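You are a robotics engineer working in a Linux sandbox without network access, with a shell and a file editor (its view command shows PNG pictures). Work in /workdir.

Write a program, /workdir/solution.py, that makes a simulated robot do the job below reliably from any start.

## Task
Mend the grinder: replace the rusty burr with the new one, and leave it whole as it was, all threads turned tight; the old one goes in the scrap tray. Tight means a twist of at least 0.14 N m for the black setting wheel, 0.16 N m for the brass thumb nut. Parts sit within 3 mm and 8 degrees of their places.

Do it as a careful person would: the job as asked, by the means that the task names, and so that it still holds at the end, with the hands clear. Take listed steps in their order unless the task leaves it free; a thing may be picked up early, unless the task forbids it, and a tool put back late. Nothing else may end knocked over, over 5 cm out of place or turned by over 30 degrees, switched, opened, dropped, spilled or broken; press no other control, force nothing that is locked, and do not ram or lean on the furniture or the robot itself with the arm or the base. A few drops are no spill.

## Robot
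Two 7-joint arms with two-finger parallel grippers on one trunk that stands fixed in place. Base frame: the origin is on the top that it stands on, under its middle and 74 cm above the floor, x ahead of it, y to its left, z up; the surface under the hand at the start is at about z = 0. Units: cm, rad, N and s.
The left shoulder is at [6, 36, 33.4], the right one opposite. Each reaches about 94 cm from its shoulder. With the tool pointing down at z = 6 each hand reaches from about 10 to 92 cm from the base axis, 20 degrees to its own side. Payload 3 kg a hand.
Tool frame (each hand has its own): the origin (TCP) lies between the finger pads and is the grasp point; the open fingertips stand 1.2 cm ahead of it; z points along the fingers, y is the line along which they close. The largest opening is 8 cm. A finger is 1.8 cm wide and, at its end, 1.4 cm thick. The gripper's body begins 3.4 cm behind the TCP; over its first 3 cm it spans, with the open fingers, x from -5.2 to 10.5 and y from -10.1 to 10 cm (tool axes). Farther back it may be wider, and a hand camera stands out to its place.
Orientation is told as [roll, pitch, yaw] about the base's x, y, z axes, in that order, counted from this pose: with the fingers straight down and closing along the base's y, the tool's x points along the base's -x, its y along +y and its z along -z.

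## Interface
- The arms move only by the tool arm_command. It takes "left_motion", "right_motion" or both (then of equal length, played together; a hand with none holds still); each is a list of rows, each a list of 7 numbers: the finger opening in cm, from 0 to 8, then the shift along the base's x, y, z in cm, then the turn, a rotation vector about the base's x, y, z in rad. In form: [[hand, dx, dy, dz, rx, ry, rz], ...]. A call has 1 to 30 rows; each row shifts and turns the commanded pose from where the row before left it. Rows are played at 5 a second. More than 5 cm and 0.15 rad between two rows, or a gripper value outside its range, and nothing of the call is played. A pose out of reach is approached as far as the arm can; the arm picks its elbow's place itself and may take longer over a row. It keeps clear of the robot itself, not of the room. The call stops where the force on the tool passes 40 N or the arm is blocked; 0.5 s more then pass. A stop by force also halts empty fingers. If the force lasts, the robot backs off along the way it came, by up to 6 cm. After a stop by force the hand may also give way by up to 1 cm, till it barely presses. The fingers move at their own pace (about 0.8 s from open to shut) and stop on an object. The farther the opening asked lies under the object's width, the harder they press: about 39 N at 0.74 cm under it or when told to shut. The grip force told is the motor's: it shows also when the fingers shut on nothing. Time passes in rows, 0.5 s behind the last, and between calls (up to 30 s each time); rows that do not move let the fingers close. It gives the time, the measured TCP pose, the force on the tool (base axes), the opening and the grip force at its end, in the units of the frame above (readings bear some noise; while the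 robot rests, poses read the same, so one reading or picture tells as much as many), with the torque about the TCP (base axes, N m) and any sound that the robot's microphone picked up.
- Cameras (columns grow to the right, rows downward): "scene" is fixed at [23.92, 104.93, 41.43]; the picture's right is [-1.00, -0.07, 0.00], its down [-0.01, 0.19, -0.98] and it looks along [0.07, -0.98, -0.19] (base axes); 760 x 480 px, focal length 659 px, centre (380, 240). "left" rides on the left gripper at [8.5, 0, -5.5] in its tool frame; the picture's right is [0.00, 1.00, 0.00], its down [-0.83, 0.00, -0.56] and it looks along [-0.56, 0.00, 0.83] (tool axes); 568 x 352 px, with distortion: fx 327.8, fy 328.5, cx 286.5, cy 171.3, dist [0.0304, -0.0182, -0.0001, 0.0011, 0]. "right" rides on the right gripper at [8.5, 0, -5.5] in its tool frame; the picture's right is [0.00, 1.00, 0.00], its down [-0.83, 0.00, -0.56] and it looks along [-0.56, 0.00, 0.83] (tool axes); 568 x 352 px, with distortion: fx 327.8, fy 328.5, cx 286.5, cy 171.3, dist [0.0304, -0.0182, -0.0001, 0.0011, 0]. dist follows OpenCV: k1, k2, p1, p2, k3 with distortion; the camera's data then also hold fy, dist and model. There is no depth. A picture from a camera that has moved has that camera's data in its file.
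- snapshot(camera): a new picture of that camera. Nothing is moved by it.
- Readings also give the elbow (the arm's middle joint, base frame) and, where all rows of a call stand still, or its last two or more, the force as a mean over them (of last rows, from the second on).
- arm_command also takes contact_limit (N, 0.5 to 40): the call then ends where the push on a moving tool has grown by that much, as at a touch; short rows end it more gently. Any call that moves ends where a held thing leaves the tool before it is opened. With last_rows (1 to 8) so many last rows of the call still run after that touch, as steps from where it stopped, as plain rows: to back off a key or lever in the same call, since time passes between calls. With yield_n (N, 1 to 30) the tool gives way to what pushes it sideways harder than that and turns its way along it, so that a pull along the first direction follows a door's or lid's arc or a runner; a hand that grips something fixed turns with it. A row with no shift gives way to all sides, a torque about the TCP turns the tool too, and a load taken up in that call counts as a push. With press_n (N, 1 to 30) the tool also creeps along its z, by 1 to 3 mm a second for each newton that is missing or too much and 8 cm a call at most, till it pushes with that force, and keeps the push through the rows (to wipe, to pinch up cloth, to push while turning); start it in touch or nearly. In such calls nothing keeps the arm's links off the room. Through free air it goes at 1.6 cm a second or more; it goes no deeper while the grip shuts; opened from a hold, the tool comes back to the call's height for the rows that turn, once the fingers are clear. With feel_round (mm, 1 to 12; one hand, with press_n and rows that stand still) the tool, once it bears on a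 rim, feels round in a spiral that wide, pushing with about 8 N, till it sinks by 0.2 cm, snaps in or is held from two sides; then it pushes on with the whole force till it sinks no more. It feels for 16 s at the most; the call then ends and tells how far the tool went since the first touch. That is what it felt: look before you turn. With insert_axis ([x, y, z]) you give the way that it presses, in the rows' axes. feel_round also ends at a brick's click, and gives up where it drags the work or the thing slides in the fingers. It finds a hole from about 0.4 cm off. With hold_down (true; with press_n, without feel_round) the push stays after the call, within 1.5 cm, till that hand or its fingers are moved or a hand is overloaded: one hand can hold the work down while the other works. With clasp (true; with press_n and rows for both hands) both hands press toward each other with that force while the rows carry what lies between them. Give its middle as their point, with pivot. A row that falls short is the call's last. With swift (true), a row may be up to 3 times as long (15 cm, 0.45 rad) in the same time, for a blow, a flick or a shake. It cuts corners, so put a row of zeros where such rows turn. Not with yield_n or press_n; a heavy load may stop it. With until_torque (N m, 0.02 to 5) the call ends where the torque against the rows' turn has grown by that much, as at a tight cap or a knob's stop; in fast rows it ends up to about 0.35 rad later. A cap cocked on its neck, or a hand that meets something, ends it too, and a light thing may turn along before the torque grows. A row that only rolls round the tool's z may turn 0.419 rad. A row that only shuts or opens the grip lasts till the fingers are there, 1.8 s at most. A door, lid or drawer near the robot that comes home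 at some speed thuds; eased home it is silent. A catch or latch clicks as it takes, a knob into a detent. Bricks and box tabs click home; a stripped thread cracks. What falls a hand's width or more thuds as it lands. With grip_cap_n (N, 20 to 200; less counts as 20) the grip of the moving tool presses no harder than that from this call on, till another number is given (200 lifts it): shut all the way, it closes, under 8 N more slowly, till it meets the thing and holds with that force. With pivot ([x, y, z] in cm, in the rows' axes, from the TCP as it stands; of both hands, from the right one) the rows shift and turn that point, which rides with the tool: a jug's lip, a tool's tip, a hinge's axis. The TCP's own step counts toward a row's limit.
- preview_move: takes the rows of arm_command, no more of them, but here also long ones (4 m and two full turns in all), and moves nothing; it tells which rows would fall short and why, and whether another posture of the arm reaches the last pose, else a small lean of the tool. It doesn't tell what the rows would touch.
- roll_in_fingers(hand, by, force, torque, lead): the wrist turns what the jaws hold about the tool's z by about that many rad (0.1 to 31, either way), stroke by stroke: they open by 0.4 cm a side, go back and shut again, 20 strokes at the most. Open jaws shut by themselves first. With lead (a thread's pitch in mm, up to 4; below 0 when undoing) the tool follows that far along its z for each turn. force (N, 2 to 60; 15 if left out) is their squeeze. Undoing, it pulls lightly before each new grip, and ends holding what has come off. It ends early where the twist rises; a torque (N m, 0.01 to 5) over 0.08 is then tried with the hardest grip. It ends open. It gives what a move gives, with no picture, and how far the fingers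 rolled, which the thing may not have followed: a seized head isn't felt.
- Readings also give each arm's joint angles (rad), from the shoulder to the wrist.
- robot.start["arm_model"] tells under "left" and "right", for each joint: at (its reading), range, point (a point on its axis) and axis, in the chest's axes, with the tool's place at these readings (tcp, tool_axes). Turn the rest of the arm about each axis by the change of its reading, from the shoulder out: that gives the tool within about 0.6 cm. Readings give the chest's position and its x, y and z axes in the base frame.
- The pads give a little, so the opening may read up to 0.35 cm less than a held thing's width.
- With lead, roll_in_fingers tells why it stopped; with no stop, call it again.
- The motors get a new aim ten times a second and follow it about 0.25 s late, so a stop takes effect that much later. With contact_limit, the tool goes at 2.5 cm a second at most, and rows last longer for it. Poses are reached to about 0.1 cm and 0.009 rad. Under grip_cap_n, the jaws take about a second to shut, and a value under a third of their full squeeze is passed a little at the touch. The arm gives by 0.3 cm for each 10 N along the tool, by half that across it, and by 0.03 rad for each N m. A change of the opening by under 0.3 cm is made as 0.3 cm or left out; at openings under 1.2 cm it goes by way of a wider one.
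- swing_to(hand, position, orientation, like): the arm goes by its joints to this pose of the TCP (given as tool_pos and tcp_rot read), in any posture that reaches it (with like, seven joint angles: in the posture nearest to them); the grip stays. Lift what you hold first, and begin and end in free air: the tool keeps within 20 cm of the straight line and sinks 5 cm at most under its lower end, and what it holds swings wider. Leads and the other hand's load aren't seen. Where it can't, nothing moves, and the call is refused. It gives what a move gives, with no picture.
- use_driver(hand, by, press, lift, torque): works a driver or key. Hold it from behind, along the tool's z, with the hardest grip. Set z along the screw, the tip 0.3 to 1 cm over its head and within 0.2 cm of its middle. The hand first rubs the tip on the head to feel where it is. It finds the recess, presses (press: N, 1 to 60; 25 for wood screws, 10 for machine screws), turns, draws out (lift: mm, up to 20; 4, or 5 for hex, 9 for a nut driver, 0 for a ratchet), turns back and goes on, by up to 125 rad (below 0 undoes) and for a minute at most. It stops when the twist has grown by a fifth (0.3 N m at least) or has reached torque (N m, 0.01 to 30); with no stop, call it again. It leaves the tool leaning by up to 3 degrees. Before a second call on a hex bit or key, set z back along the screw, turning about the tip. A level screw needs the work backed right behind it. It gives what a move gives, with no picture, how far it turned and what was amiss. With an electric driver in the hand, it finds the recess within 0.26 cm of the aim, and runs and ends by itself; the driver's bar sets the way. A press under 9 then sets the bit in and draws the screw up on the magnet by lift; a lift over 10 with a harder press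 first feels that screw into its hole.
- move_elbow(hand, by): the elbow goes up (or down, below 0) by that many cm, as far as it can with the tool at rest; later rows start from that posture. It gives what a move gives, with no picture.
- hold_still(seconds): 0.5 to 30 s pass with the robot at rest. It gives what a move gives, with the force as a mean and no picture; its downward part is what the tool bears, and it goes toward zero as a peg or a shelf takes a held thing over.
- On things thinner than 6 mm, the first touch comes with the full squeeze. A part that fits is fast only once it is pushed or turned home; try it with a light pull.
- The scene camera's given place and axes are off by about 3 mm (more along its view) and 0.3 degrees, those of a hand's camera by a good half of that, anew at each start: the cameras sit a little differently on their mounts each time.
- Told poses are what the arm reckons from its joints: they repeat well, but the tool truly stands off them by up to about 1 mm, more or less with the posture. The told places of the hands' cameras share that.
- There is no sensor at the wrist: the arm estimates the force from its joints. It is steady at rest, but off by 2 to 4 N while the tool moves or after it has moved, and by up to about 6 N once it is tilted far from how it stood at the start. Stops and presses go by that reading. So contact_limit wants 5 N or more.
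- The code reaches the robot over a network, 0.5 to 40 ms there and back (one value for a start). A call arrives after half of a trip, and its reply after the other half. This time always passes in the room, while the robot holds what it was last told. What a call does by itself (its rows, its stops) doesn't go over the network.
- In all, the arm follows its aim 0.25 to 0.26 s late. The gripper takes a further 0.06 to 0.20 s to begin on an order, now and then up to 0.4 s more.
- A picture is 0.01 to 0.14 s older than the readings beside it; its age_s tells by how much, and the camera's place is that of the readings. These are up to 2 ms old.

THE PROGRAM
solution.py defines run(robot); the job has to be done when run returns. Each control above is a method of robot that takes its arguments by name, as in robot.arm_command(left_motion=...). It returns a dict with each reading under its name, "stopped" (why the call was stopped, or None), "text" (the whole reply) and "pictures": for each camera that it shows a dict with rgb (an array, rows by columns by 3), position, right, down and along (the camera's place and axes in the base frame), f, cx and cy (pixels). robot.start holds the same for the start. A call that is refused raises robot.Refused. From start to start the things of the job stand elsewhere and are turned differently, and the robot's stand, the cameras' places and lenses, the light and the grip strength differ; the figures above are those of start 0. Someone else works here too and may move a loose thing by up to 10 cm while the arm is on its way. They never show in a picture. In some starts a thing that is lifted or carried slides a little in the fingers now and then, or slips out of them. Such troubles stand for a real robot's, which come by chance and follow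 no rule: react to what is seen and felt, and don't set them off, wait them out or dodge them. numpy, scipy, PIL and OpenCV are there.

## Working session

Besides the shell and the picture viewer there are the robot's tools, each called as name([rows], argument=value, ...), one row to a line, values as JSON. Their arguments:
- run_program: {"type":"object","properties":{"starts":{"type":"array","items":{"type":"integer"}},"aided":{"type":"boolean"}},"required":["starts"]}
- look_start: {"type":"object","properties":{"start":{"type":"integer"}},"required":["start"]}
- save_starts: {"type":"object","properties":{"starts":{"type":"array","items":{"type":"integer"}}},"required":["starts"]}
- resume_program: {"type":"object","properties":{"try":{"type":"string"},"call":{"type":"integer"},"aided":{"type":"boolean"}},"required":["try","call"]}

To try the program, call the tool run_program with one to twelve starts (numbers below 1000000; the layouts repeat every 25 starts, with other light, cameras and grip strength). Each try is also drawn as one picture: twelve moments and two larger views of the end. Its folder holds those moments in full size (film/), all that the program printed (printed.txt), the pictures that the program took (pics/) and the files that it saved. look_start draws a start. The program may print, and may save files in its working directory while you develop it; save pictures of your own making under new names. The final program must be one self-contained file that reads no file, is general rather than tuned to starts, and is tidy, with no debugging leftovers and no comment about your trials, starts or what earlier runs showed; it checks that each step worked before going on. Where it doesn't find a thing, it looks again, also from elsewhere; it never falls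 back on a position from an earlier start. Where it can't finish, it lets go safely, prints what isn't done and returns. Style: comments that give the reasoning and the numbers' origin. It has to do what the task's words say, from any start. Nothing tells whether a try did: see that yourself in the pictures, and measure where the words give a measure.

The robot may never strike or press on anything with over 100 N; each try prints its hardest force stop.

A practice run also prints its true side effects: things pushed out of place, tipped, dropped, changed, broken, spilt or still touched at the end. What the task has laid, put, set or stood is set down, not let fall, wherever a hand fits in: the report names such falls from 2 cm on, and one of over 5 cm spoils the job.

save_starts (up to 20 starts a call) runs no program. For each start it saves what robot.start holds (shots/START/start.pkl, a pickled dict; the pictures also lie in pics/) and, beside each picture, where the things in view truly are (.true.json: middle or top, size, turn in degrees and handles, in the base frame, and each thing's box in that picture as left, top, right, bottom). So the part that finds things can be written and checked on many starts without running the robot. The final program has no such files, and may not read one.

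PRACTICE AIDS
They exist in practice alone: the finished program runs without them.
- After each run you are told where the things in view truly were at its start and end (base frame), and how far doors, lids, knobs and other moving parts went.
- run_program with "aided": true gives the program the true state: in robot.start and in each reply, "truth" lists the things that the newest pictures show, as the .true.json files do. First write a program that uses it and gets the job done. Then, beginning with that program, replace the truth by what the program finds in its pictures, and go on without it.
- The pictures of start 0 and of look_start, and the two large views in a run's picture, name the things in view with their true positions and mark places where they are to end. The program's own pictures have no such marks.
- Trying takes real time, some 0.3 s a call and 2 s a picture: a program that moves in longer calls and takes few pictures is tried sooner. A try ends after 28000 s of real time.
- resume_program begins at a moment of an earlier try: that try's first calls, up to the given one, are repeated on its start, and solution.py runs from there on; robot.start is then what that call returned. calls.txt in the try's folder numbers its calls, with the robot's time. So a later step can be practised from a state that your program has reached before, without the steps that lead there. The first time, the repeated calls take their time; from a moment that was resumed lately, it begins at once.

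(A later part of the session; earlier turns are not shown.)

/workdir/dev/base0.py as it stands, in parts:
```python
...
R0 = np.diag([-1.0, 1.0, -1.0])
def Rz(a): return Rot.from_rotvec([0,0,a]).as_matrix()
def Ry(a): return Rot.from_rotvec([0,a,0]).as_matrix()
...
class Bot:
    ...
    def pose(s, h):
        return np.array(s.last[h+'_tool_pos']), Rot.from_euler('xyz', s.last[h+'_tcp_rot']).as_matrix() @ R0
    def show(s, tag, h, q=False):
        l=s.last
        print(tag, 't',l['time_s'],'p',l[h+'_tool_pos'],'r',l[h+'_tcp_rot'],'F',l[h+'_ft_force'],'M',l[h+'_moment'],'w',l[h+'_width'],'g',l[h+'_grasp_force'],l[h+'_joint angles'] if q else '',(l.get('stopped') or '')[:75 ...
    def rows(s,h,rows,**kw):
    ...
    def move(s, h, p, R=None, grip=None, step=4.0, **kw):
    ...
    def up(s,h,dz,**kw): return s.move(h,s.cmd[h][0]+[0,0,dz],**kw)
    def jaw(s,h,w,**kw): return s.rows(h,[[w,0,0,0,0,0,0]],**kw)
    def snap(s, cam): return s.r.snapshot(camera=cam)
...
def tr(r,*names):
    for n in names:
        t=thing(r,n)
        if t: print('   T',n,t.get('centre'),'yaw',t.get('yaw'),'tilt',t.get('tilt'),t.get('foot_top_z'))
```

run_program(starts=[1,2,4,6,10,13], aided=true)

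```text
start 1: the program ran to its end; ended at 66 s after 57 calls; force stops 0; side effects: none; picture: runs/013_start1/film.png
truly, at the start (base frame, cm): grinder body middle [27.5, -7.2, 8.3], turned -39.0 degrees; new burr middle [11.5, 5.5, 1.9], turned -62.0 degrees; brass hopper middle [27.5, -7.2, 10.0], turned -39.0 degrees; crank middle [30.4, -9.5, 16.3], turned -39.0 degrees; black setting wheel middle [27.5, -7.2, 13.7], turned -39.0 degrees; brass thumb nut middle [27.5, -7.2, 16.4], turned -39.0 degrees; scrap top [53.4, -27.3, 0.4], turned -39.0 degrees; coffee maker brew button middle [59.0, 27.2, 37.2], slid to -0.0 (shut 0.0, open 0.3); coffee maker water tank middle [66.3, 24.2, 27.7], turned -135.0 degrees; coffee maker lid middle [54.4, 36.2, 39.9], turned to -0.0 degrees (shut 0.0, open 85.0); capsule coffee maker middle [59.4, 31.1, 28.5], turned -135.0 degrees; spice grinder leaflet middle [51.6, 3.9, 13.3], turned -42.0 degrees; capsule coffee maker socket switch middle [81.7, 17.8, 30.9], turned to 9.0 degrees (shut -9.0, open 9.0); capsule coffee maker plug middle [83.0, 20.2, 27.5], turned -135.0 degrees; capsule coffee maker cord middle [78.0, 20.0, 18.9]; scrap tray middle [53.4, -27.3, 1.1], turned -39.0 degrees
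truly, at the end (base frame, cm): grinder body middle [27.5, -7.2, 8.3], turned -39.0 degrees; new burr middle [11.6, 5.7, 1.9], turned -61.0 degrees; brass hopper middle [27.5, -7.2, 10.0], turned -39.0 degrees; scrap top [53.4, -27.3, 0.4], turned -39.0 degrees; spares board middle [11.6, 5.5, 0.5], turned -62.0 degrees; coffee maker lid middle [54.4, 36.2, 39.9], turned to -0.0 degrees (shut 0.0, open 85.0); coffee maker brew button middle [59.0, 27.2, 37.2], slid to -0.0 (shut 0.0, open 0.3); capsule coffee maker middle [59.4, 31.1, 28.5], turned -135.0 degrees; capsule tray middle [40.3, 50.2, 18.3], turned -135.0 degrees; coffee maker water tank middle [66.3, 24.2, 27.7], turned -135.0 degrees; slice of bread middle [61.6, 51.6, 17.7]; frother jug middle [74.2, 40.2, 26.0], turned 45.0 degrees; spice grinder leaflet middle [51.6, 3.9, 13.3], turned -42.0 degrees; milk frother button middle [71.5, 45.8, 18.9], slid to -0.0 (shut 0.0, open 0.3); milk frother middle [75.7, 41.7, 18.8], turned -135.0 degrees
truly, parts that move: coffee maker brew button slides from 0 (shut) to 3 (open) mm: -0 at the start, -0 to -0 on the way, -0 at the end; coffee maker lid turns from 0 (shut) to 85 (open) degrees: -0 at the start, -0 to -0 on the way, -0 at the end; capsule coffee maker socket switch turns from -9 (shut) to 9 (open) degrees: 9 at the start, 9 to 9 on the way, 9 at the end; milk frother button slides from 0 (shut) to 3 (open) mm: -0 at the start, -0 to -0 on the way, -0 at the end
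grip0 18.3 tcp [11.5   5.49  2.19] rel [ 0.08 -0.06  0.29] tilt 0 yaw -61.0 c [11.6, 5.5, 1.9] w 3.26 None {}
carry 39.4 tcp [17.55  5.52 23.27] rel [-0.08 -0.04  0.27] tilt 0 yaw -61.0 c [17.5, 5.6, 23.0] w 3.26 None {}

start 2: the program ran to its end; ended at 56 s after 54 calls; force stops 0; side effects: none; picture: runs/013_start2/film.png
truly, at the start (base frame, cm): grinder body middle [29.0, -6.2, 8.3], turned -48.0 degrees; new burr middle [14.1, 4.2, 1.9], turned 8.0 degrees; brass hopper middle [29.0, -6.2, 10.0], turned -48.0 degrees; crank middle [31.4, -8.9, 16.3], turned -48.0 degrees; black setting wheel middle [29.0, -6.2, 13.7], turned -48.0 degrees; brass thumb nut middle [29.0, -6.2, 16.4], turned -48.0 degrees; scrap top [53.0, -26.3, 0.4], turned -16.0 degrees; coffee maker brew button middle [59.0, 27.2, 37.2], slid to -0.0 (shut 0.0, open 0.3); spice grinder leaflet middle [54.1, 2.2, 13.3], turned -50.0 degrees; coffee maker water tank middle [66.3, 24.2, 27.7], turned -135.0 degrees; coffee maker power button middle [63.3, 31.5, 37.2], slid to -0.0 (shut 0.0, open 0.3); capsule coffee maker middle [59.4, 31.1, 28.5], turned -135.0 degrees; coffee maker lid middle [54.4, 36.2, 39.9], turned to -0.0 degrees (shut 0.0, open 85.0); capsule coffee maker cord middle [78.0, 20.0, 18.9]; scrap tray middle [53.0, -26.3, 1.1], turned -16.0 degrees
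truly, at the end (base frame, cm): grinder body middle [29.0, -6.2, 8.3], turned -48.0 degrees; new burr middle [11.9, 5.8, 1.9], turned 56.0 degrees; brass hopper middle [29.0, -6.2, 10.0], turned -48.0 degrees; crank middle [31.4, -8.9, 16.3], turned -48.0 degrees; black setting wheel middle [29.0, -6.2, 13.7], turned -48.0 degrees; brass thumb nut middle [29.0, -6.2, 16.4], turned -48.0 degrees; scrap top [53.0, -26.3, 0.4], turned -16.0 degrees; spares board middle [13.4, 7.4, 0.5], turned -47.0 degrees; coffee maker lid middle [54.4, 36.2, 39.9], turned to -0.0 degrees (shut 0.0, open 85.0); coffee maker brew button middle [59.0, 27.2, 37.2], slid to -0.0 (shut 0.0, open 0.3); coffee maker power button middle [63.3, 31.5, 37.2], slid to -0.0 (shut 0.0, open 0.3); capsule coffee maker middle [59.4, 31.1, 28.5], turned -135.0 degrees; mild coffee capsule middle [39.1, 46.6, 18.8], turned -136.0 degrees; dark coffee capsule middle [41.7, 49.4, 18.8], turned -135.0 degrees; mild coffee capsule middle [36.4, 49.4, 18.8], turned -136.0 degrees; capsule tray middle [40.3, 50.2, 18.3], turned -135.0 degrees
truly, parts that move: coffee maker brew button slides from 0 (shut) to 3 (open) mm: -0 at the start, -0 to -0 on the way, -0 at the end; coffee maker power button slides from 0 (shut) to 3 (open) mm: -0 at the start, -0 to -0 on the way, -0 at the end; coffee maker lid turns from 0 (shut) to 85 (open) degrees: -0 at the start, -0 to -0 on the way, -0 at the end
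grip0 18.3 tcp [14.07  4.16  2.17] rel [ 0.01 -0.05  0.27] tilt 0 yaw 8.0 c [14.1, 4.2, 1.9] w 3.35 None {}
carry 48.9 tcp [14.1   4.18  6.16] rel [-1.14  1.01  3.56] tilt 33 yaw 24.0 c [12.6, 3.9, 2.6] w 3.38 None {}
carry 49.7 tcp [14.12  4.17  8.11] rel [-2.75 -0.27  6.2 ] tilt 0 yaw 56.0 c [11.9, 5.8, 1.9] w 0.0 stopped in row 1 (right hand): the held thing left the tool; the commanded pose is now the measured one {}
carry 51.0 tcp [14.07  4.11 23.23] rel [-2.73 -0.34 21.33] tilt 0 yaw 56.0 c [11.9, 5.8, 1.9] w 0.0 None {}
carry 51.9 tcp [20.12  4.15 23.18] rel [-7.91  2.71 21.29] tilt 0 yaw 56.0 c [11.9, 5.8, 1.9] w 0.0 None {}
carry 52.8 tcp [20.05  7.22 27.24] rel [-6.31  5.35 25.34] tilt 0 yaw 56.0 c [11.9, 5.8, 1.9] w 0.0 None {}
carry 54.5 tcp [14.1   4.15 23.24] rel [-2.82 -0.24 21.33] tilt 0 yaw 56.0 c [11.9, 5.8, 1.9] w 0.0 None {}
carry 55.6 tcp [14.12  4.2  12.25] rel [-2.75 -0.25 10.34] tilt 0 yaw 56.0 c [11.9, 5.8, 1.9] w 0.0 None {}
carry 56.5 tcp [14.12  4.18  5.21] rel [-2.74 -0.26  3.3 ] tilt 0 yaw 56.0 c [11.9, 5.8, 1.9] w 0.0 None {}
   T new burr [11.9, 5.8, 1.9] yaw 56.0 tilt 0 [0.6, 3.2]

start 4: the program ran to its end; ended at 65 s after 57 calls; force stops 0; side effects: none; picture: runs/013_start4/film.png
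truly, at the start (base frame, cm): grinder body middle [20.9, -10.7, 8.3], turned -76.0 degrees; new burr middle [16.6, 7.0, 1.9], turned -99.0 degrees; brass hopper middle [20.9, -10.7, 10.0], turned -76.0 degrees; crank middle [21.8, -14.2, 16.3], turned -76.0 degrees; black setting wheel middle [20.9, -10.7, 13.7], turned -76.0 degrees; brass thumb nut middle [20.9, -10.7, 16.4], turned -76.0 degrees; scrap top [52.5, -27.0, 0.4], turned -58.0 degrees; coffee maker brew button middle [59.0, 27.2, 37.2], slid to -0.0 (shut 0.0, open 0.3); spice grinder leaflet middle [53.5, 3.5, 13.3], turned -43.0 degrees; coffee maker water tank middle [66.3, 24.2, 27.7], turned -135.0 degrees; capsule coffee maker middle [59.4, 31.1, 28.5], turned -135.0 degrees; coffee maker lid middle [54.4, 36.2, 39.9], turned to -0.0 degrees (shut 0.0, open 85.0); capsule coffee maker cord middle [78.0, 20.0, 18.9]
truly, at the end (base frame, cm): grinder body middle [20.9, -10.7, 8.3], turned -76.0 degrees; new burr middle [16.6, 7.0, 1.9], turned -98.0 degrees; brass hopper middle [20.9, -10.7, 10.0], turned -76.0 degrees; crank middle [21.8, -14.2, 16.3], turned -76.0 degrees; black setting wheel middle [20.9, -10.7, 13.7], turned -76.0 degrees; brass thumb nut middle [20.9, -10.7, 16.4], turned -76.0 degrees; scrap top [52.5, -27.0, 0.4], turned -58.0 degrees; spares board middle [13.7, 7.2, 0.5], turned -30.0 degrees; coffee maker lid middle [54.4, 36.2, 39.9], turned to -0.0 degrees (shut 0.0, open 85.0); coffee maker brew button middle [59.0, 27.2, 37.2], slid to -0.0 (shut 0.0, open 0.3); capsule coffee maker middle [59.4, 31.1, 28.5], turned -135.0 degrees; capsule tray middle [40.3, 50.2, 18.3], turned -135.0 degrees; coffee maker water tank middle [66.3, 24.2, 27.7], turned -135.0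 degrees; slice of bread middle [61.6, 51.6, 17.7]; spice grinder leaflet middle [53.5, 3.5, 13.3], turned -43.0 degrees; frother jug middle [74.2, 40.2, 26.0], turned 45.0 degrees
truly, parts that move: coffee maker brew button slides from 0 (shut) to 3 (open) mm: -0 at the start, -0 to -0 on the way, -0 at the end; coffee maker lid turns from 0 (shut) to 85 (open) degrees: -0 at the start, -0 to -0 on the way, -0 at the end; milk frother button slides from 0 (shut) to 3 (open) mm: -0 at the start, -0 to -0 on the way, -0 at the end
grip0 19.3 tcp [16.66  7.    2.21] rel [-0.1  -0.05  0.31] tilt 0 yaw -98.0 c [16.6, 7.1, 1.9] w 3.33 None {}
carry 59.4 tcp [16.56  7.01  5.3 ] rel [ 0.04 -0.01  0.3 ] tilt 0 yaw -98.0 c [16.6, 7.0, 5.0] w 3.33 None {}

start 6: the program ran to its end; ended at 63 s after 57 calls; force stops 0; side effects: none; picture: runs/013_start6/film.png
truly, at the start (base frame, cm): grinder body middle [22.2, -8.8, 8.3], turned -36.0 degrees; new burr middle [13.3, 7.3, 1.9], turned -34.0 degrees; brass hopper middle [22.2, -8.8, 10.0], turned -36.0 degrees; crank middle [25.2, -10.9, 16.3], turned -36.0 degrees; black setting wheel middle [22.2, -8.8, 13.7], turned -36.0 degrees; brass thumb nut middle [22.2, -8.8, 16.4], turned -36.0 degrees; scrap top [53.5, -26.8, 0.4], turned -55.0 degrees; coffee maker brew button middle [59.0, 27.2, 37.2], slid to -0.0 (shut 0.0, open 0.3); spice grinder leaflet middle [54.2, 5.9, 13.3], turned -45.0 degrees; coffee maker water tank middle [66.3, 24.2, 27.7], turned -135.0 degrees; capsule coffee maker middle [59.4, 31.1, 28.5], turned -135.0 degrees; coffee maker lid middle [54.4, 36.2, 39.9], turned to -0.0 degrees (shut 0.0, open 85.0); capsule coffee maker socket switch middle [81.7, 17.8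, 30.9], turned to 9.0 degrees (shut -9.0, open 9.0)
truly, at the end (base frame, cm): grinder body middle [22.2, -8.8, 8.3], turned -36.0 degrees; new burr middle [13.3, 7.4, 1.9], turned -33.0 degrees; brass hopper middle [22.2, -8.8, 10.0], turned -36.0 degrees; crank middle [25.2, -10.9, 16.3], turned -36.0 degrees; scrap top [53.5, -26.8, 0.4], turned -55.0 degrees; spares board middle [13.3, 7.3, 0.5], turned -34.0 degrees; coffee maker lid middle [54.4, 36.2, 39.9], turned to -0.0 degrees (shut 0.0, open 85.0); coffee maker brew button middle [59.0, 27.2, 37.2], slid to -0.0 (shut 0.0, open 0.3); capsule coffee maker middle [59.4, 31.1, 28.5], turned -135.0 degrees; coffee maker water tank middle [66.3, 24.2, 27.7], turned -135.0 degrees; slice of bread middle [61.6, 51.6, 17.7]; frother jug middle [74.2, 40.2, 26.0], turned 45.0 degrees; milk frother button middle [71.5, 45.8, 18.9], slid to -0.0 (shut 0.0, open 0.3); spice grinder leaflet middle [54.2, 5.9, 13.3], turned -45.0 degrees; milk frother middle [75.7, 41.7, 18.8], turned -135.0 degrees
truly, parts that move: coffee maker brew button slides from 0 (shut) to 3 (open) mm: -0 at the start, -0 to -0 on the way, -0 at the end; coffee maker lid turns from 0 (shut) to 85 (open) degrees: -0 at the start, -0 to -0 on the way, -0 at the end; capsule coffee maker socket switch turns from -9 (shut) to 9 (open) degrees: 9 at the start, 9 to 9 on the way, 9 at the end; milk frother button slides from 0 (shut) to 3 (open) mm: -0 at the start, -0 to -0 on the way, -0 at the end
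grip0 18.3 tcp [13.31  7.26  2.19] rel [-0.03 -0.03  0.29] tilt 0 yaw -33.0 c [13.3, 7.3, 1.9] w 3.29 None {}

start 10: the program ran to its end; ended at 60 s after 55 calls; force stops 0; side effects: none; picture: runs/013_start10/film.png
truly, at the start (base frame, cm): grinder body middle [22.4, 20.1, 8.3], turned -57.0 degrees; new burr middle [41.5, 36.8, 1.9], turned 155.0 degrees; brass hopper middle [22.4, 20.1, 10.0], turned -57.0 degrees; crank middle [24.4, 17.0, 16.3], turned -57.0 degrees; black setting wheel middle [22.4, 20.1, 13.7], turned -57.0 degrees; brass thumb nut middle [22.4, 20.1, 16.4], turned -57.0 degrees; scrap top [37.7, -19.0, 0.4], turned -94.0 degrees; spice grinder leaflet middle [59.2, 15.2, 13.3], turned -99.0 degrees; coffee maker brew button middle [81.0, 17.5, 37.2], slid to -0.0 (shut 0.0, open 0.3); coffee maker water tank middle [84.0, 10.2, 27.7], turned 180.0 degrees; capsule coffee maker middle [84.0, 20.0, 28.5], turned 180.0 degrees; spares board middle [38.7, 35.0, 0.5], turned -98.0 degrees; capsule coffee maker cord middle [89.3, -1.0, 18.9]; coffee maker lid middle [84.0, 27.1, 39.9], turned to -0.0 degrees (shut 0.0, open 85.0); scrap tray middle [37.7, -19.0, 1.1], turned -94.0 degrees
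truly, at the end (base frame, cm): grinder body middle [22.4, 20.1, 8.3], turned -57.0 degrees; new burr middle [41.6, 36.7, 1.9], turned 150.0 degrees; brass hopper middle [22.4, 20.1, 10.0], turned -57.0 degrees; crank middle [24.4, 17.0, 16.3], turned -57.0 degrees; black setting wheel middle [22.4, 20.1, 13.7], turned -57.0 degrees; brass thumb nut middle [22.4, 20.1, 16.4], turned -57.0 degrees; spares board middle [38.7, 35.0, 0.5], turned -98.0 degrees; spice grinder leaflet middle [59.2, 15.2, 13.3], turned -99.0 degrees; coffee maker brew button middle [81.0, 17.5, 37.2], slid to -0.0 (shut 0.0, open 0.3); coffee maker water tank middle [84.0, 10.2, 27.7], turned 180.0 degrees; capsule coffee maker middle [84.0, 20.0, 28.5], turned 180.0 degrees; capsule coffee maker cord middle [89.3, -1.0, 18.9]; coffee maker lid middle [84.0, 27.1, 39.9], turned to -0.0 degrees (shut 0.0, open 85.0); mild coffee capsule middle [80.6, 45.4, 18.8], turned 179.0 degrees; scrap tray middle [37.7, -19.0, 1.1], turned -94.0 degrees; mild coffee capsule middle [80.7, 49.2, 18.8], turned 179.0 degrees
truly, parts that move: coffee maker brew button slides from 0 (shut) to 3 (open) mm: -0 at the start, -0 to -0 on the way, -0 at the end; coffee maker lid turns from 0 (shut) to 85 (open) degrees: -0 at the start, -0 to -0 on the way, -0 at the end
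grip0 12.6 tcp [41.45 36.83  2.17] rel [-0.05 -0.03  0.27] tilt 0 yaw 155.0 c [41.5, 36.8, 1.9] w 3.3 None {}
carry 38.4 tcp [41.6  36.83  5.2 ] rel [ 0.   -0.03  0.7 ] tilt 0 yaw 150.0 c [41.6, 36.8, 4.5] w 3.25 None {}
grip2 46.1 tcp [41.54 36.79  2.25] rel [-0.06  0.01  0.35] tilt 0 yaw 150.0 c [41.6, 36.8, 1.9] w 3.25 None {}

start 13: the program ran to its end; ended at 57 s after 55 calls; force stops 0; side effects: none; picture: runs/013_start13/film.png
truly, at the start (base frame, cm): grinder body middle [13.2, 16.3, 8.3], turned -138.0 degrees; new burr middle [36.5, 33.0, 1.9], turned 69.0 degrees; brass hopper middle [13.2, 16.3, 10.0], turned -138.0 degrees; crank middle [10.5, 13.9, 16.3], turned -138.0 degrees; black setting wheel middle [13.2, 16.3, 13.7], turned -138.0 degrees; brass thumb nut middle [13.2, 16.3, 16.4], turned -138.0 degrees; rusty burr middle [13.2, 16.3, 9.0], turned -138.0 degrees; scrap top [33.5, -21.4, 0.4], turned -87.0 degrees; coffee maker water tank middle [79.0, 5.2, 27.7], turned 180.0 degrees; coffee maker lid middle [79.0, 22.1, 39.9], turned to -0.0 degrees (shut 0.0, open 85.0); capsule coffee maker middle [79.0, 15.0, 28.5], turned 180.0 degrees; spice grinder leaflet middle [56.4, 5.7, 13.3], turned -90.0 degrees; mild coffee capsule middle [75.7, 44.2, 18.8], turned 179.0 degrees; mild coffee capsule middle [75.6, 40.4, 18.8], turned 179.0 degrees; capsule coffee maker plug middle [88.0, -9.4, 27.5], turned 180.0 degrees; capsule coffee maker cord middle [84.3, -6.0, 18.9]
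truly, at the end (base frame, cm): grinder body middle [13.2, 16.3, 8.3], turned -138.0 degrees; new burr middle [36.5, 33.0, 1.9], turned 61.0 degrees; brass hopper middle [13.2, 16.3, 10.0], turned -138.0 degrees; crank middle [10.5, 13.9, 16.3], turned -138.0 degrees; black setting wheel middle [13.2, 16.3, 13.7], turned -138.0 degrees; brass thumb nut middle [13.2, 16.3, 16.4], turned -138.0 degrees; rusty burr middle [13.2, 16.3, 9.0], turned -138.0 degrees; scrap top [33.5, -21.4, 0.4], turned -87.0 degrees; spares board middle [33.9, 32.7, 0.5], turned -104.0 degrees; coffee maker water tank middle [79.0, 5.2, 27.7], turned 180.0 degrees; spice grinder leaflet middle [56.4, 5.7, 13.3], turned -90.0 degrees; coffee maker lid middle [79.0, 22.1, 39.9], turned to -0.0 degrees (shut 0.0, open 85.0); capsule coffee maker middle [79.0, 15.0, 28.5], turned 180.0 degrees; capsule coffee maker plug middle [88.0, -9.4, 27.5], turned 180.0 degrees; capsule coffee maker cord middle [84.3, -6.0, 18.9]; mild coffee capsule middle [75.6, 40.4, 18.8], turned 179.0 degrees
truly, parts that move: coffee maker lid turns from 0 (shut) to 85 (open) degrees: -0 at the start, -0 to -0 on the way, -0 at the end
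grip0 12.4 tcp [36.53 33.05  2.17] rel [0.03 0.05 0.27] tilt 0 yaw 69.0 c [36.5, 33.1, 1.9] w 3.34 None {}
```

```bash
cd /workdir; ls runs
```

```text
003_start0
004_start0
005_start0
006_start0
007_start0
008_start0
009_start0
010_start0
011_start0
012_start0
013_start1
013_start10
013_start13
013_start2
013_start4
013_start6
```

```bash
cd /workdir
grep -n " 100.9 s" runs/007_start0/calls.txt | head -2
cat > dev/e11.py <<'EOF'
def run(robot):
    b=Bot(robot); h='right'
    g=np.array([27.8,21.3,0]); Z=np.array([0,0,1.0])
    p0=np.array([27.84,21.3,0]); R=b.cmd[h][1]; a=np.radians(30); ex=np.array([np.cos(a),np.sin(a),0]); ey=np.cross(Z,ex)
    def trial(name,p,RR,ztop,zbot,zok,feel=True):
        b.move(h,p+ztop*Z,RR); b.move(h,p+zbot*Z,step=0.25,contact_limit=5); b.show('in',h); tr(b.last,name)
        if feel and b.pose(h)[0][2]>zok:
            b.rows(h,[[0,0,0,0,0,0,0]]*3,press_n=5,feel_round=2); b.show(' feel',h); tr(b.last,name)
        b.move(h,[*b.cmd[h][0][:2],ztop],step=1,contact_limit=12)
    b.snap(h)
    for ox,oy,dy in ((0,0,0),(0.1,0,0),(-0.1,0,0),(0,0.1,0),(0,0,0.09),(0,0,0.2),(0,0.18,0)):
        print('crank',ox,oy,dy)
        trial('crank',p0+ox*ex+oy*ey,Rz(dy)@R,18.5,15.2,15.9)
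    b.move(h,p0+18.5*Z,R); b.move(h,p0+15.2*Z,step=0.25,contact_limit=5); b.show('in',h); b.jaw(h,4); b.up(h,8); tr(b.snap(h),'crank','grinder body')
    b.move(h,[36,5,24],R0); b.move(h,[36,5,4]); b.move(h,[36,5,1.33],step=1); b.jaw(h,0,grip_cap_n=30); b.show('shut',h); tr(b.snap(h),'brass thumb nut')
    b.up(h,21); b.move(h,g+21*Z,Rz(2.1)@R0); b.move(h,g+21*Z,Rz(4.18)@R0); b.snap(h)
    for ox,oy in ((0,0),(0.1,0),(0,0.1),(0.18,0)):
        print('nut',ox,oy)
        trial('brass thumb nut',g+[ox,oy,0],Rz(4.18)@R0,19,17.0,17.65)
    b.move(h,g+19*Z); b.move(h,g+17*Z,step=0.25,contact_limit=5); b.show('in',h); tr(b.last,'brass thumb nut')
    n=10; a=0.418
    for k in range(9):
        if k: b.jaw(h,0)
        b.rows(h,[[0,0,0,-0.01*(i%2>0),0,0,-a] for i in range(n)]); b.show('turn',h); tr(b.last,'brass thumb nut')
        b.rows(h,[[3.4,0,0,0,0,0,0]]+[[3.4,0,0,0,0,0,a]]*n)
    tr(b.last,'grinder body','crank')
EOF
cat dev/base0.py dev/e11.py > solution.py
```

```text
66:66 100.9 s arm_command
67:67 100.9 s snapshot
```

resume_program(try="007_start0", call=66, aided=true)

```text
start 0: the program ran to its end; ended at 284 s after 83 calls; force stops 0; side effects: none; picture: runs/014_start0/film.png
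truly, at the start (base frame, cm): grinder body middle [27.8, 21.3, 8.3], turned -150.0 degrees; new burr middle [52.1, 23.2, 1.9], turned -162.0 degrees; brass hopper middle [27.8, 21.3, 10.0], turned -150.0 degrees; crank middle [24.7, 19.5, 16.3], turned -150.0 degrees; black setting wheel middle [27.8, 21.3, 13.7], turned -150.0 degrees; brass thumb nut middle [27.8, 21.3, 16.4], turned -150.0 degrees; scrap top [18.2, -8.4, 0.4], turned -134.0 degrees; spice grinder leaflet middle [56.0, 0.4, 13.3], turned -130.0 degrees; coffee maker lid middle [78.6, -11.9, 39.9], turned to -0.0 degrees (shut 0.0, open 85.0); capsule coffee maker middle [73.5, -16.9, 28.5], turned 135.0 degrees; coffee maker water tank middle [66.6, -23.9, 27.7], turned 135.0 degrees; spares board middle [51.2, 25.5, 0.5], turned -144.0 degrees
truly, at the end (base frame, cm): grinder body middle [27.8, 21.3, 8.3], turned -150.0 degrees; new burr middle [52.1, 23.2, 1.9], turned -162.0 degrees; brass hopper middle [27.8, 21.2, 10.0], turned -151.0 degrees; crank middle [24.7, 19.5, 16.3], turned -151.0 degrees; black setting wheel middle [27.8, 21.3, 13.7], turned -150.0 degrees; brass thumb nut middle [27.8, 21.3, 16.4], turned -27.0 degrees; rusty burr middle [27.8, 21.2, 9.0], turned -150.0 degrees; scrap top [18.2, -8.4, 0.4], turned -134.0 degrees; spares board middle [51.2, 25.5, 0.5], turned -144.0 degrees; scrap tray middle [18.2, -8.4, 1.1], turned -134.0 degrees; spice grinder leaflet middle [56.0, 0.4, 13.3], turned -130.0 degrees
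truly, parts that move: coffee maker lid turns from 0 (shut) to 85 (open) degrees: -0 at the start, -0 to -0 on the way, -0 at the end; coffee maker brew button slides from 0 (shut) to 3 (open) mm: -0 at the start, -0 to -0 on the way, -0 at the end
s much as  
   T brass thumb nut [27.9, 21.3, 17.3] yaw -30.0 tilt 0 [16.5, 18.2]
 feel t 221.3 p [27.82, 21.27, 17.64] r [0.0, 0.002, -2.099] F [-0.5, -1.5, 0.1] M [0.27, -0.02, -0.07] w 2.39 g 27.3  stopped in row 3 (right hand): it sank and bears again, or is held from two {'the right tool went since the first touch': [-0.09, -0.06, -0.35]}
   T brass thumb nut [27.8, 21.3, 16.9] yaw -30.0 tilt 0 [16.1, 17.8]
in t 225.0 p [27.82, 21.3, 17.66] r [0.0, 0.002, -2.098] F [0.4, -0.1, 0.0] M [-0.04, 0.17, -0.11] w 2.39 g 27.0  stopped in row 7 (right hand): the force on the tool changed by as much as  
   T brass thumb nut [27.8, 21.3, 16.9] yaw -30.0 tilt 0 [16.1, 17.8]
turn t 227.5 p [27.82, 21.29, 17.6] r [-0.002, 0.002, 0.011] F [-0.4, -3.4, 0.0] M [0.14, -0.02, 0.04] w 2.39 g 26.9   
   T brass thumb nut [27.8, 21.3, 16.9] yaw 91.0 tilt 0 [16.0, 17.7]
turn t 234.1 p [27.79, 21.27, 17.54] r [-0.002, 0.0, 0.0] F [-0.3, 0.1, -1.0] M [0.04, -0.06, -0.06] w 2.39 g 26.7   
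   T brass thumb nut [27.8, 21.3, 16.8] yaw -150.0 tilt 0 [16.0, 17.7]
turn t 240.8 p [27.79, 21.27, 17.49] r [0.002, 0.001, 0.002] F [0.1, 0.5, -1.1] M [-0.05, 0.16, -0.19] w 2.39 g 27.3   
   T brass thumb nut [27.8, 21.3, 16.8] yaw -29.0 tilt 0 [15.9, 17.6]
turn t 247.4 p [27.79, 21.27, 17.47] r [0.0, 0.0, 0.002] F [0.3, 0.8, 0.0] M [-0.01, 0.13, -0.08] w 2.39 g 26.8   
   T brass thumb nut [27.8, 21.3, 16.7] yaw 91.0 tilt 0 [15.9, 17.6]
turn t 254.4 p [27.8, 21.27, 17.45] r [-0.001, 0.002, 0.003] F [-0.6, -0.7, -0.4] M [0.05, 0.06, -0.23] w 2.39 g 27.4   
   T brass thumb nut [27.8, 21.3, 16.7] yaw -149.0 tilt 0 [15.8, 17.5]
turn t 261.2 p [27.81, 21.26, 17.36] r [0.002, 0.0, 0.004] F [-0.5, -1.4, -0.1] M [0.08, -0.17, -0.04] w 2.39 g 27.3   
   T brass thumb nut [27.8, 21.3, 16.6] yaw -29.0 tilt 0 [15.8, 17.5]
turn t 267.9 p [27.79, 21.27, 17.28] r [0.002, 0.002, 0.0] F [-0.5, -0.3, -0.9] M [0.1, 0.07, -0.11] w 2.39 g 27.7   
   T brass thumb nut [27.8, 21.3, 16.6] yaw 91.0 tilt 0 [15.7, 17.4]
turn t 274.7 p [27.79, 21.27, 17.3] r [-0.002, 0.0, 0.003] F [-0.5, -0.8, 0.5] M [0.1, -0.17, 0.03] w 2.43 g 27.5   
   T brass thumb nut [27.8, 21.3, 16.5] yaw -148.0 tilt 0 [15.6, 17.3]
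turn t 281.5 p [27.8, 21.28, 17.19] r [0.004, 0.0, 0.009] F [-0.9, 0.7, -0.8] M [0.08, -0.06, 0.08] w 2.43 g 26.9   
   T brass thumb nut [27.8, 21.3, 16.4] yaw -27.0 tilt 0 [15.6, 17.3]
   T grinder body [27.8, 21.3, 8.3] yaw -150.0 tilt 0 [0.0, 16.6]
   T crank [24.7, 19.5, 16.3] yaw -151.0 tilt 0 [14.3, 18.3]
```

```bash
cd /workdir; cut -c1-230 runs/014_start0/printed.txt | sed 's/ M \[[^]]*\]//; s/ r \[[^]]*\]//; s/stopped in row [0-9]* (right hand): the force on the tool changed by as much as/TOUCH/' | head -52
```

```text
crank 0 0 0
in t 105.1 p [27.86, 21.28, 15.59] F [-0.7, 0.0, 0.1] w 2.05 g 22.5  TOUCH 
   T crank [24.6, 19.4, 16.2] yaw -150.0 tilt 3 [13.9, 18.4]
crank 0.1 0 0
in t 109.1 p [28.02, 21.41, 17.77] F [0.7, -0.9, 1.2] w 2.05 g 22.6  TOUCH  
   T crank [24.8, 19.5, 18.4] yaw -150.0 tilt 3 [16.1, 20.6]
 feel t 114.6 p [27.85, 21.33, 15.57] F [-0.7, -0.6, 0.6] w 2.05 g 22.5  stopped in row 3 (right hand): it sank and bears again, or is held from two {'the right tool went since the firs
   T crank [24.6, 19.5, 16.2] yaw -150.0 tilt 3 [13.9, 18.4]
crank -0.1 0 0
in t 118.6 p [27.77, 21.23, 17.64] F [1.8, -0.3, -0.2] w 2.05 g 22.9  TOUCH  
   T crank [24.5, 19.4, 18.2] yaw -150.0 tilt 3 [16.0, 20.5]
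 feel t 138.9 p [27.84, 21.31, 15.53] F [0.2, 1.4, 3.3] w 2.05 g 22.8   {'the right tool went since the first touch': [-0.01, 0.03, -0.03]}
   T crank [24.6, 19.5, 16.2] yaw -151.0 tilt 2 [14.0, 18.4]
crank 0 0.1 0
in t 144.5 p [27.88, 21.29, 15.55] F [-0.7, -0.1, 1.0] w 2.05 g 22.5  TOUCH 
   T crank [24.7, 19.4, 16.2] yaw -149.0 tilt 2 [14.1, 18.4]
crank 0 0 0.09
in t 149.7 p [27.83, 21.33, 16.58] F [0.8, -0.8, -0.5] w 2.05 g 22.7  TOUCH 
   T crank [24.8, 19.2, 17.2] yaw -145.0 tilt 3 [14.9, 19.4]
 feel t 156.0 p [27.85, 21.29, 15.64] F [1.3, 1.3, -1.6] w 2.05 g 22.4  stopped in row 3 (right hand): it sank and bears again, or is held from two {'the right tool went since the fir
   T crank [24.7, 19.3, 16.3] yaw -148.0 tilt 3 [14.1, 18.5]
crank 0 0 0.2
in t 161.4 p [27.8, 21.29, 16.56] F [-0.2, -1.2, 0.3] w 2.05 g 22.8  TOUCH 
   T crank [25.0, 18.8, 17.2] yaw -139.0 tilt 3 [15.0, 19.4]
 feel t 166.0 p [27.79, 21.27, 16.56] F [-0.3, -0.2, -0.3] w 2.05 g 23.1  stopped in row 3 (right hand): it sank and bears again, or is held from two {'the right tool went since the fi
   T crank [25.0, 18.8, 17.2] yaw -139.0 tilt 3 [14.9, 19.4]
crank 0 0.18 0
in t 169.9 p [27.85, 21.39, 17.65] F [1.0, -1.6, -0.3] w 2.05 g 23.1  TOUCH  
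   T crank [24.6, 19.5, 18.3] yaw -150.0 tilt 2 [16.1, 20.5]
 feel t 174.2 p [27.86, 21.28, 15.51] F [0.2, 0.0, 0.2] w 2.05 g 22.9  stopped in row 3 (right hand): it sank and bears again, or is held from two {'the right tool went since the first to
   T crank [24.6, 19.4, 16.2] yaw -150.0 tilt 2 [14.0, 18.4]
in t 180.2 p [27.89, 21.28, 15.51] F [-0.2, -0.1, 0.4] w 2.05 g 22.9  TOUCH 
   T crank [24.6, 19.4, 16.1] yaw -150.0 tilt 4 [13.8, 18.4]
   T grinder body [27.8, 21.3, 8.3] yaw -150.0 tilt 0 [0.0, 16.6]
shut t 187.8 p [35.95, 5.0, 1.4] F [0.0, -0.9, -0.3] w 2.39 g 27.2   
   T brass thumb nut [36.0, 5.0, 0.9] yaw 88.0 tilt 0 [0.0, 1.7]
nut 0 0
in t 199.6 p [27.83, 21.35, 17.45] F [0.2, -0.1, 1.5] w 2.39 g 26.7  TOUCH  
   T brass thumb nut [27.8, 21.3, 16.9] yaw -32.0 tilt 0 [16.1, 17.8]
nut 0.1 0
in t 203.5 p [27.82, 21.3, 17.56] F [0.5, 0.6, 1.1] w 2.39 g 27.2  TOUCH  
   T brass thumb nut [27.8, 21.3, 16.9] yaw -31.0 tilt 0 [16.1, 17.8]
nut 0 0.1
in t 207.2 p [27.84, 21.4, 18.09] F [0.6, -0.3, 0.8] w 2.39 g 27.1  TOUCH  
   T brass thumb nut [27.9, 21.4, 17.4] yaw -31.0 tilt 1 [16.5, 18.2]
 feel t 213.2 p [27.82, 21.27, 17.65] F [0.4, -0.2, 1.0] w 2.39 g 27.2  stopped in row 3 (right hand): it sank and bears again, or is held from two {'the right tool went since the first
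   T brass thumb nut [27.8, 21.3, 16.9] yaw -30.0 tilt 0 [16.1, 17.8]
nut 0.18 0
in t 216.7 p [27.92, 21.35, 18.04] F [0.0, -0.6, -0.2] w 2.39 g 26.2  TOUCH  
   T brass thumb nut [27.9, 21.3, 17.3] yaw -30.0 tilt 0 [16.5, 18.2]
 feel t 221.3 p [27.82, 21.27, 17.64] F [-0.5, -1.5, 0.1] w 2.39 g 27.3  stopped in row 3 (right hand): it sank and bears again, or is held from two {'the right tool went since the fir
   T brass thumb nut [27.8, 21.3, 16.9] yaw -30.0 tilt 0 [16.1, 17.8]
```

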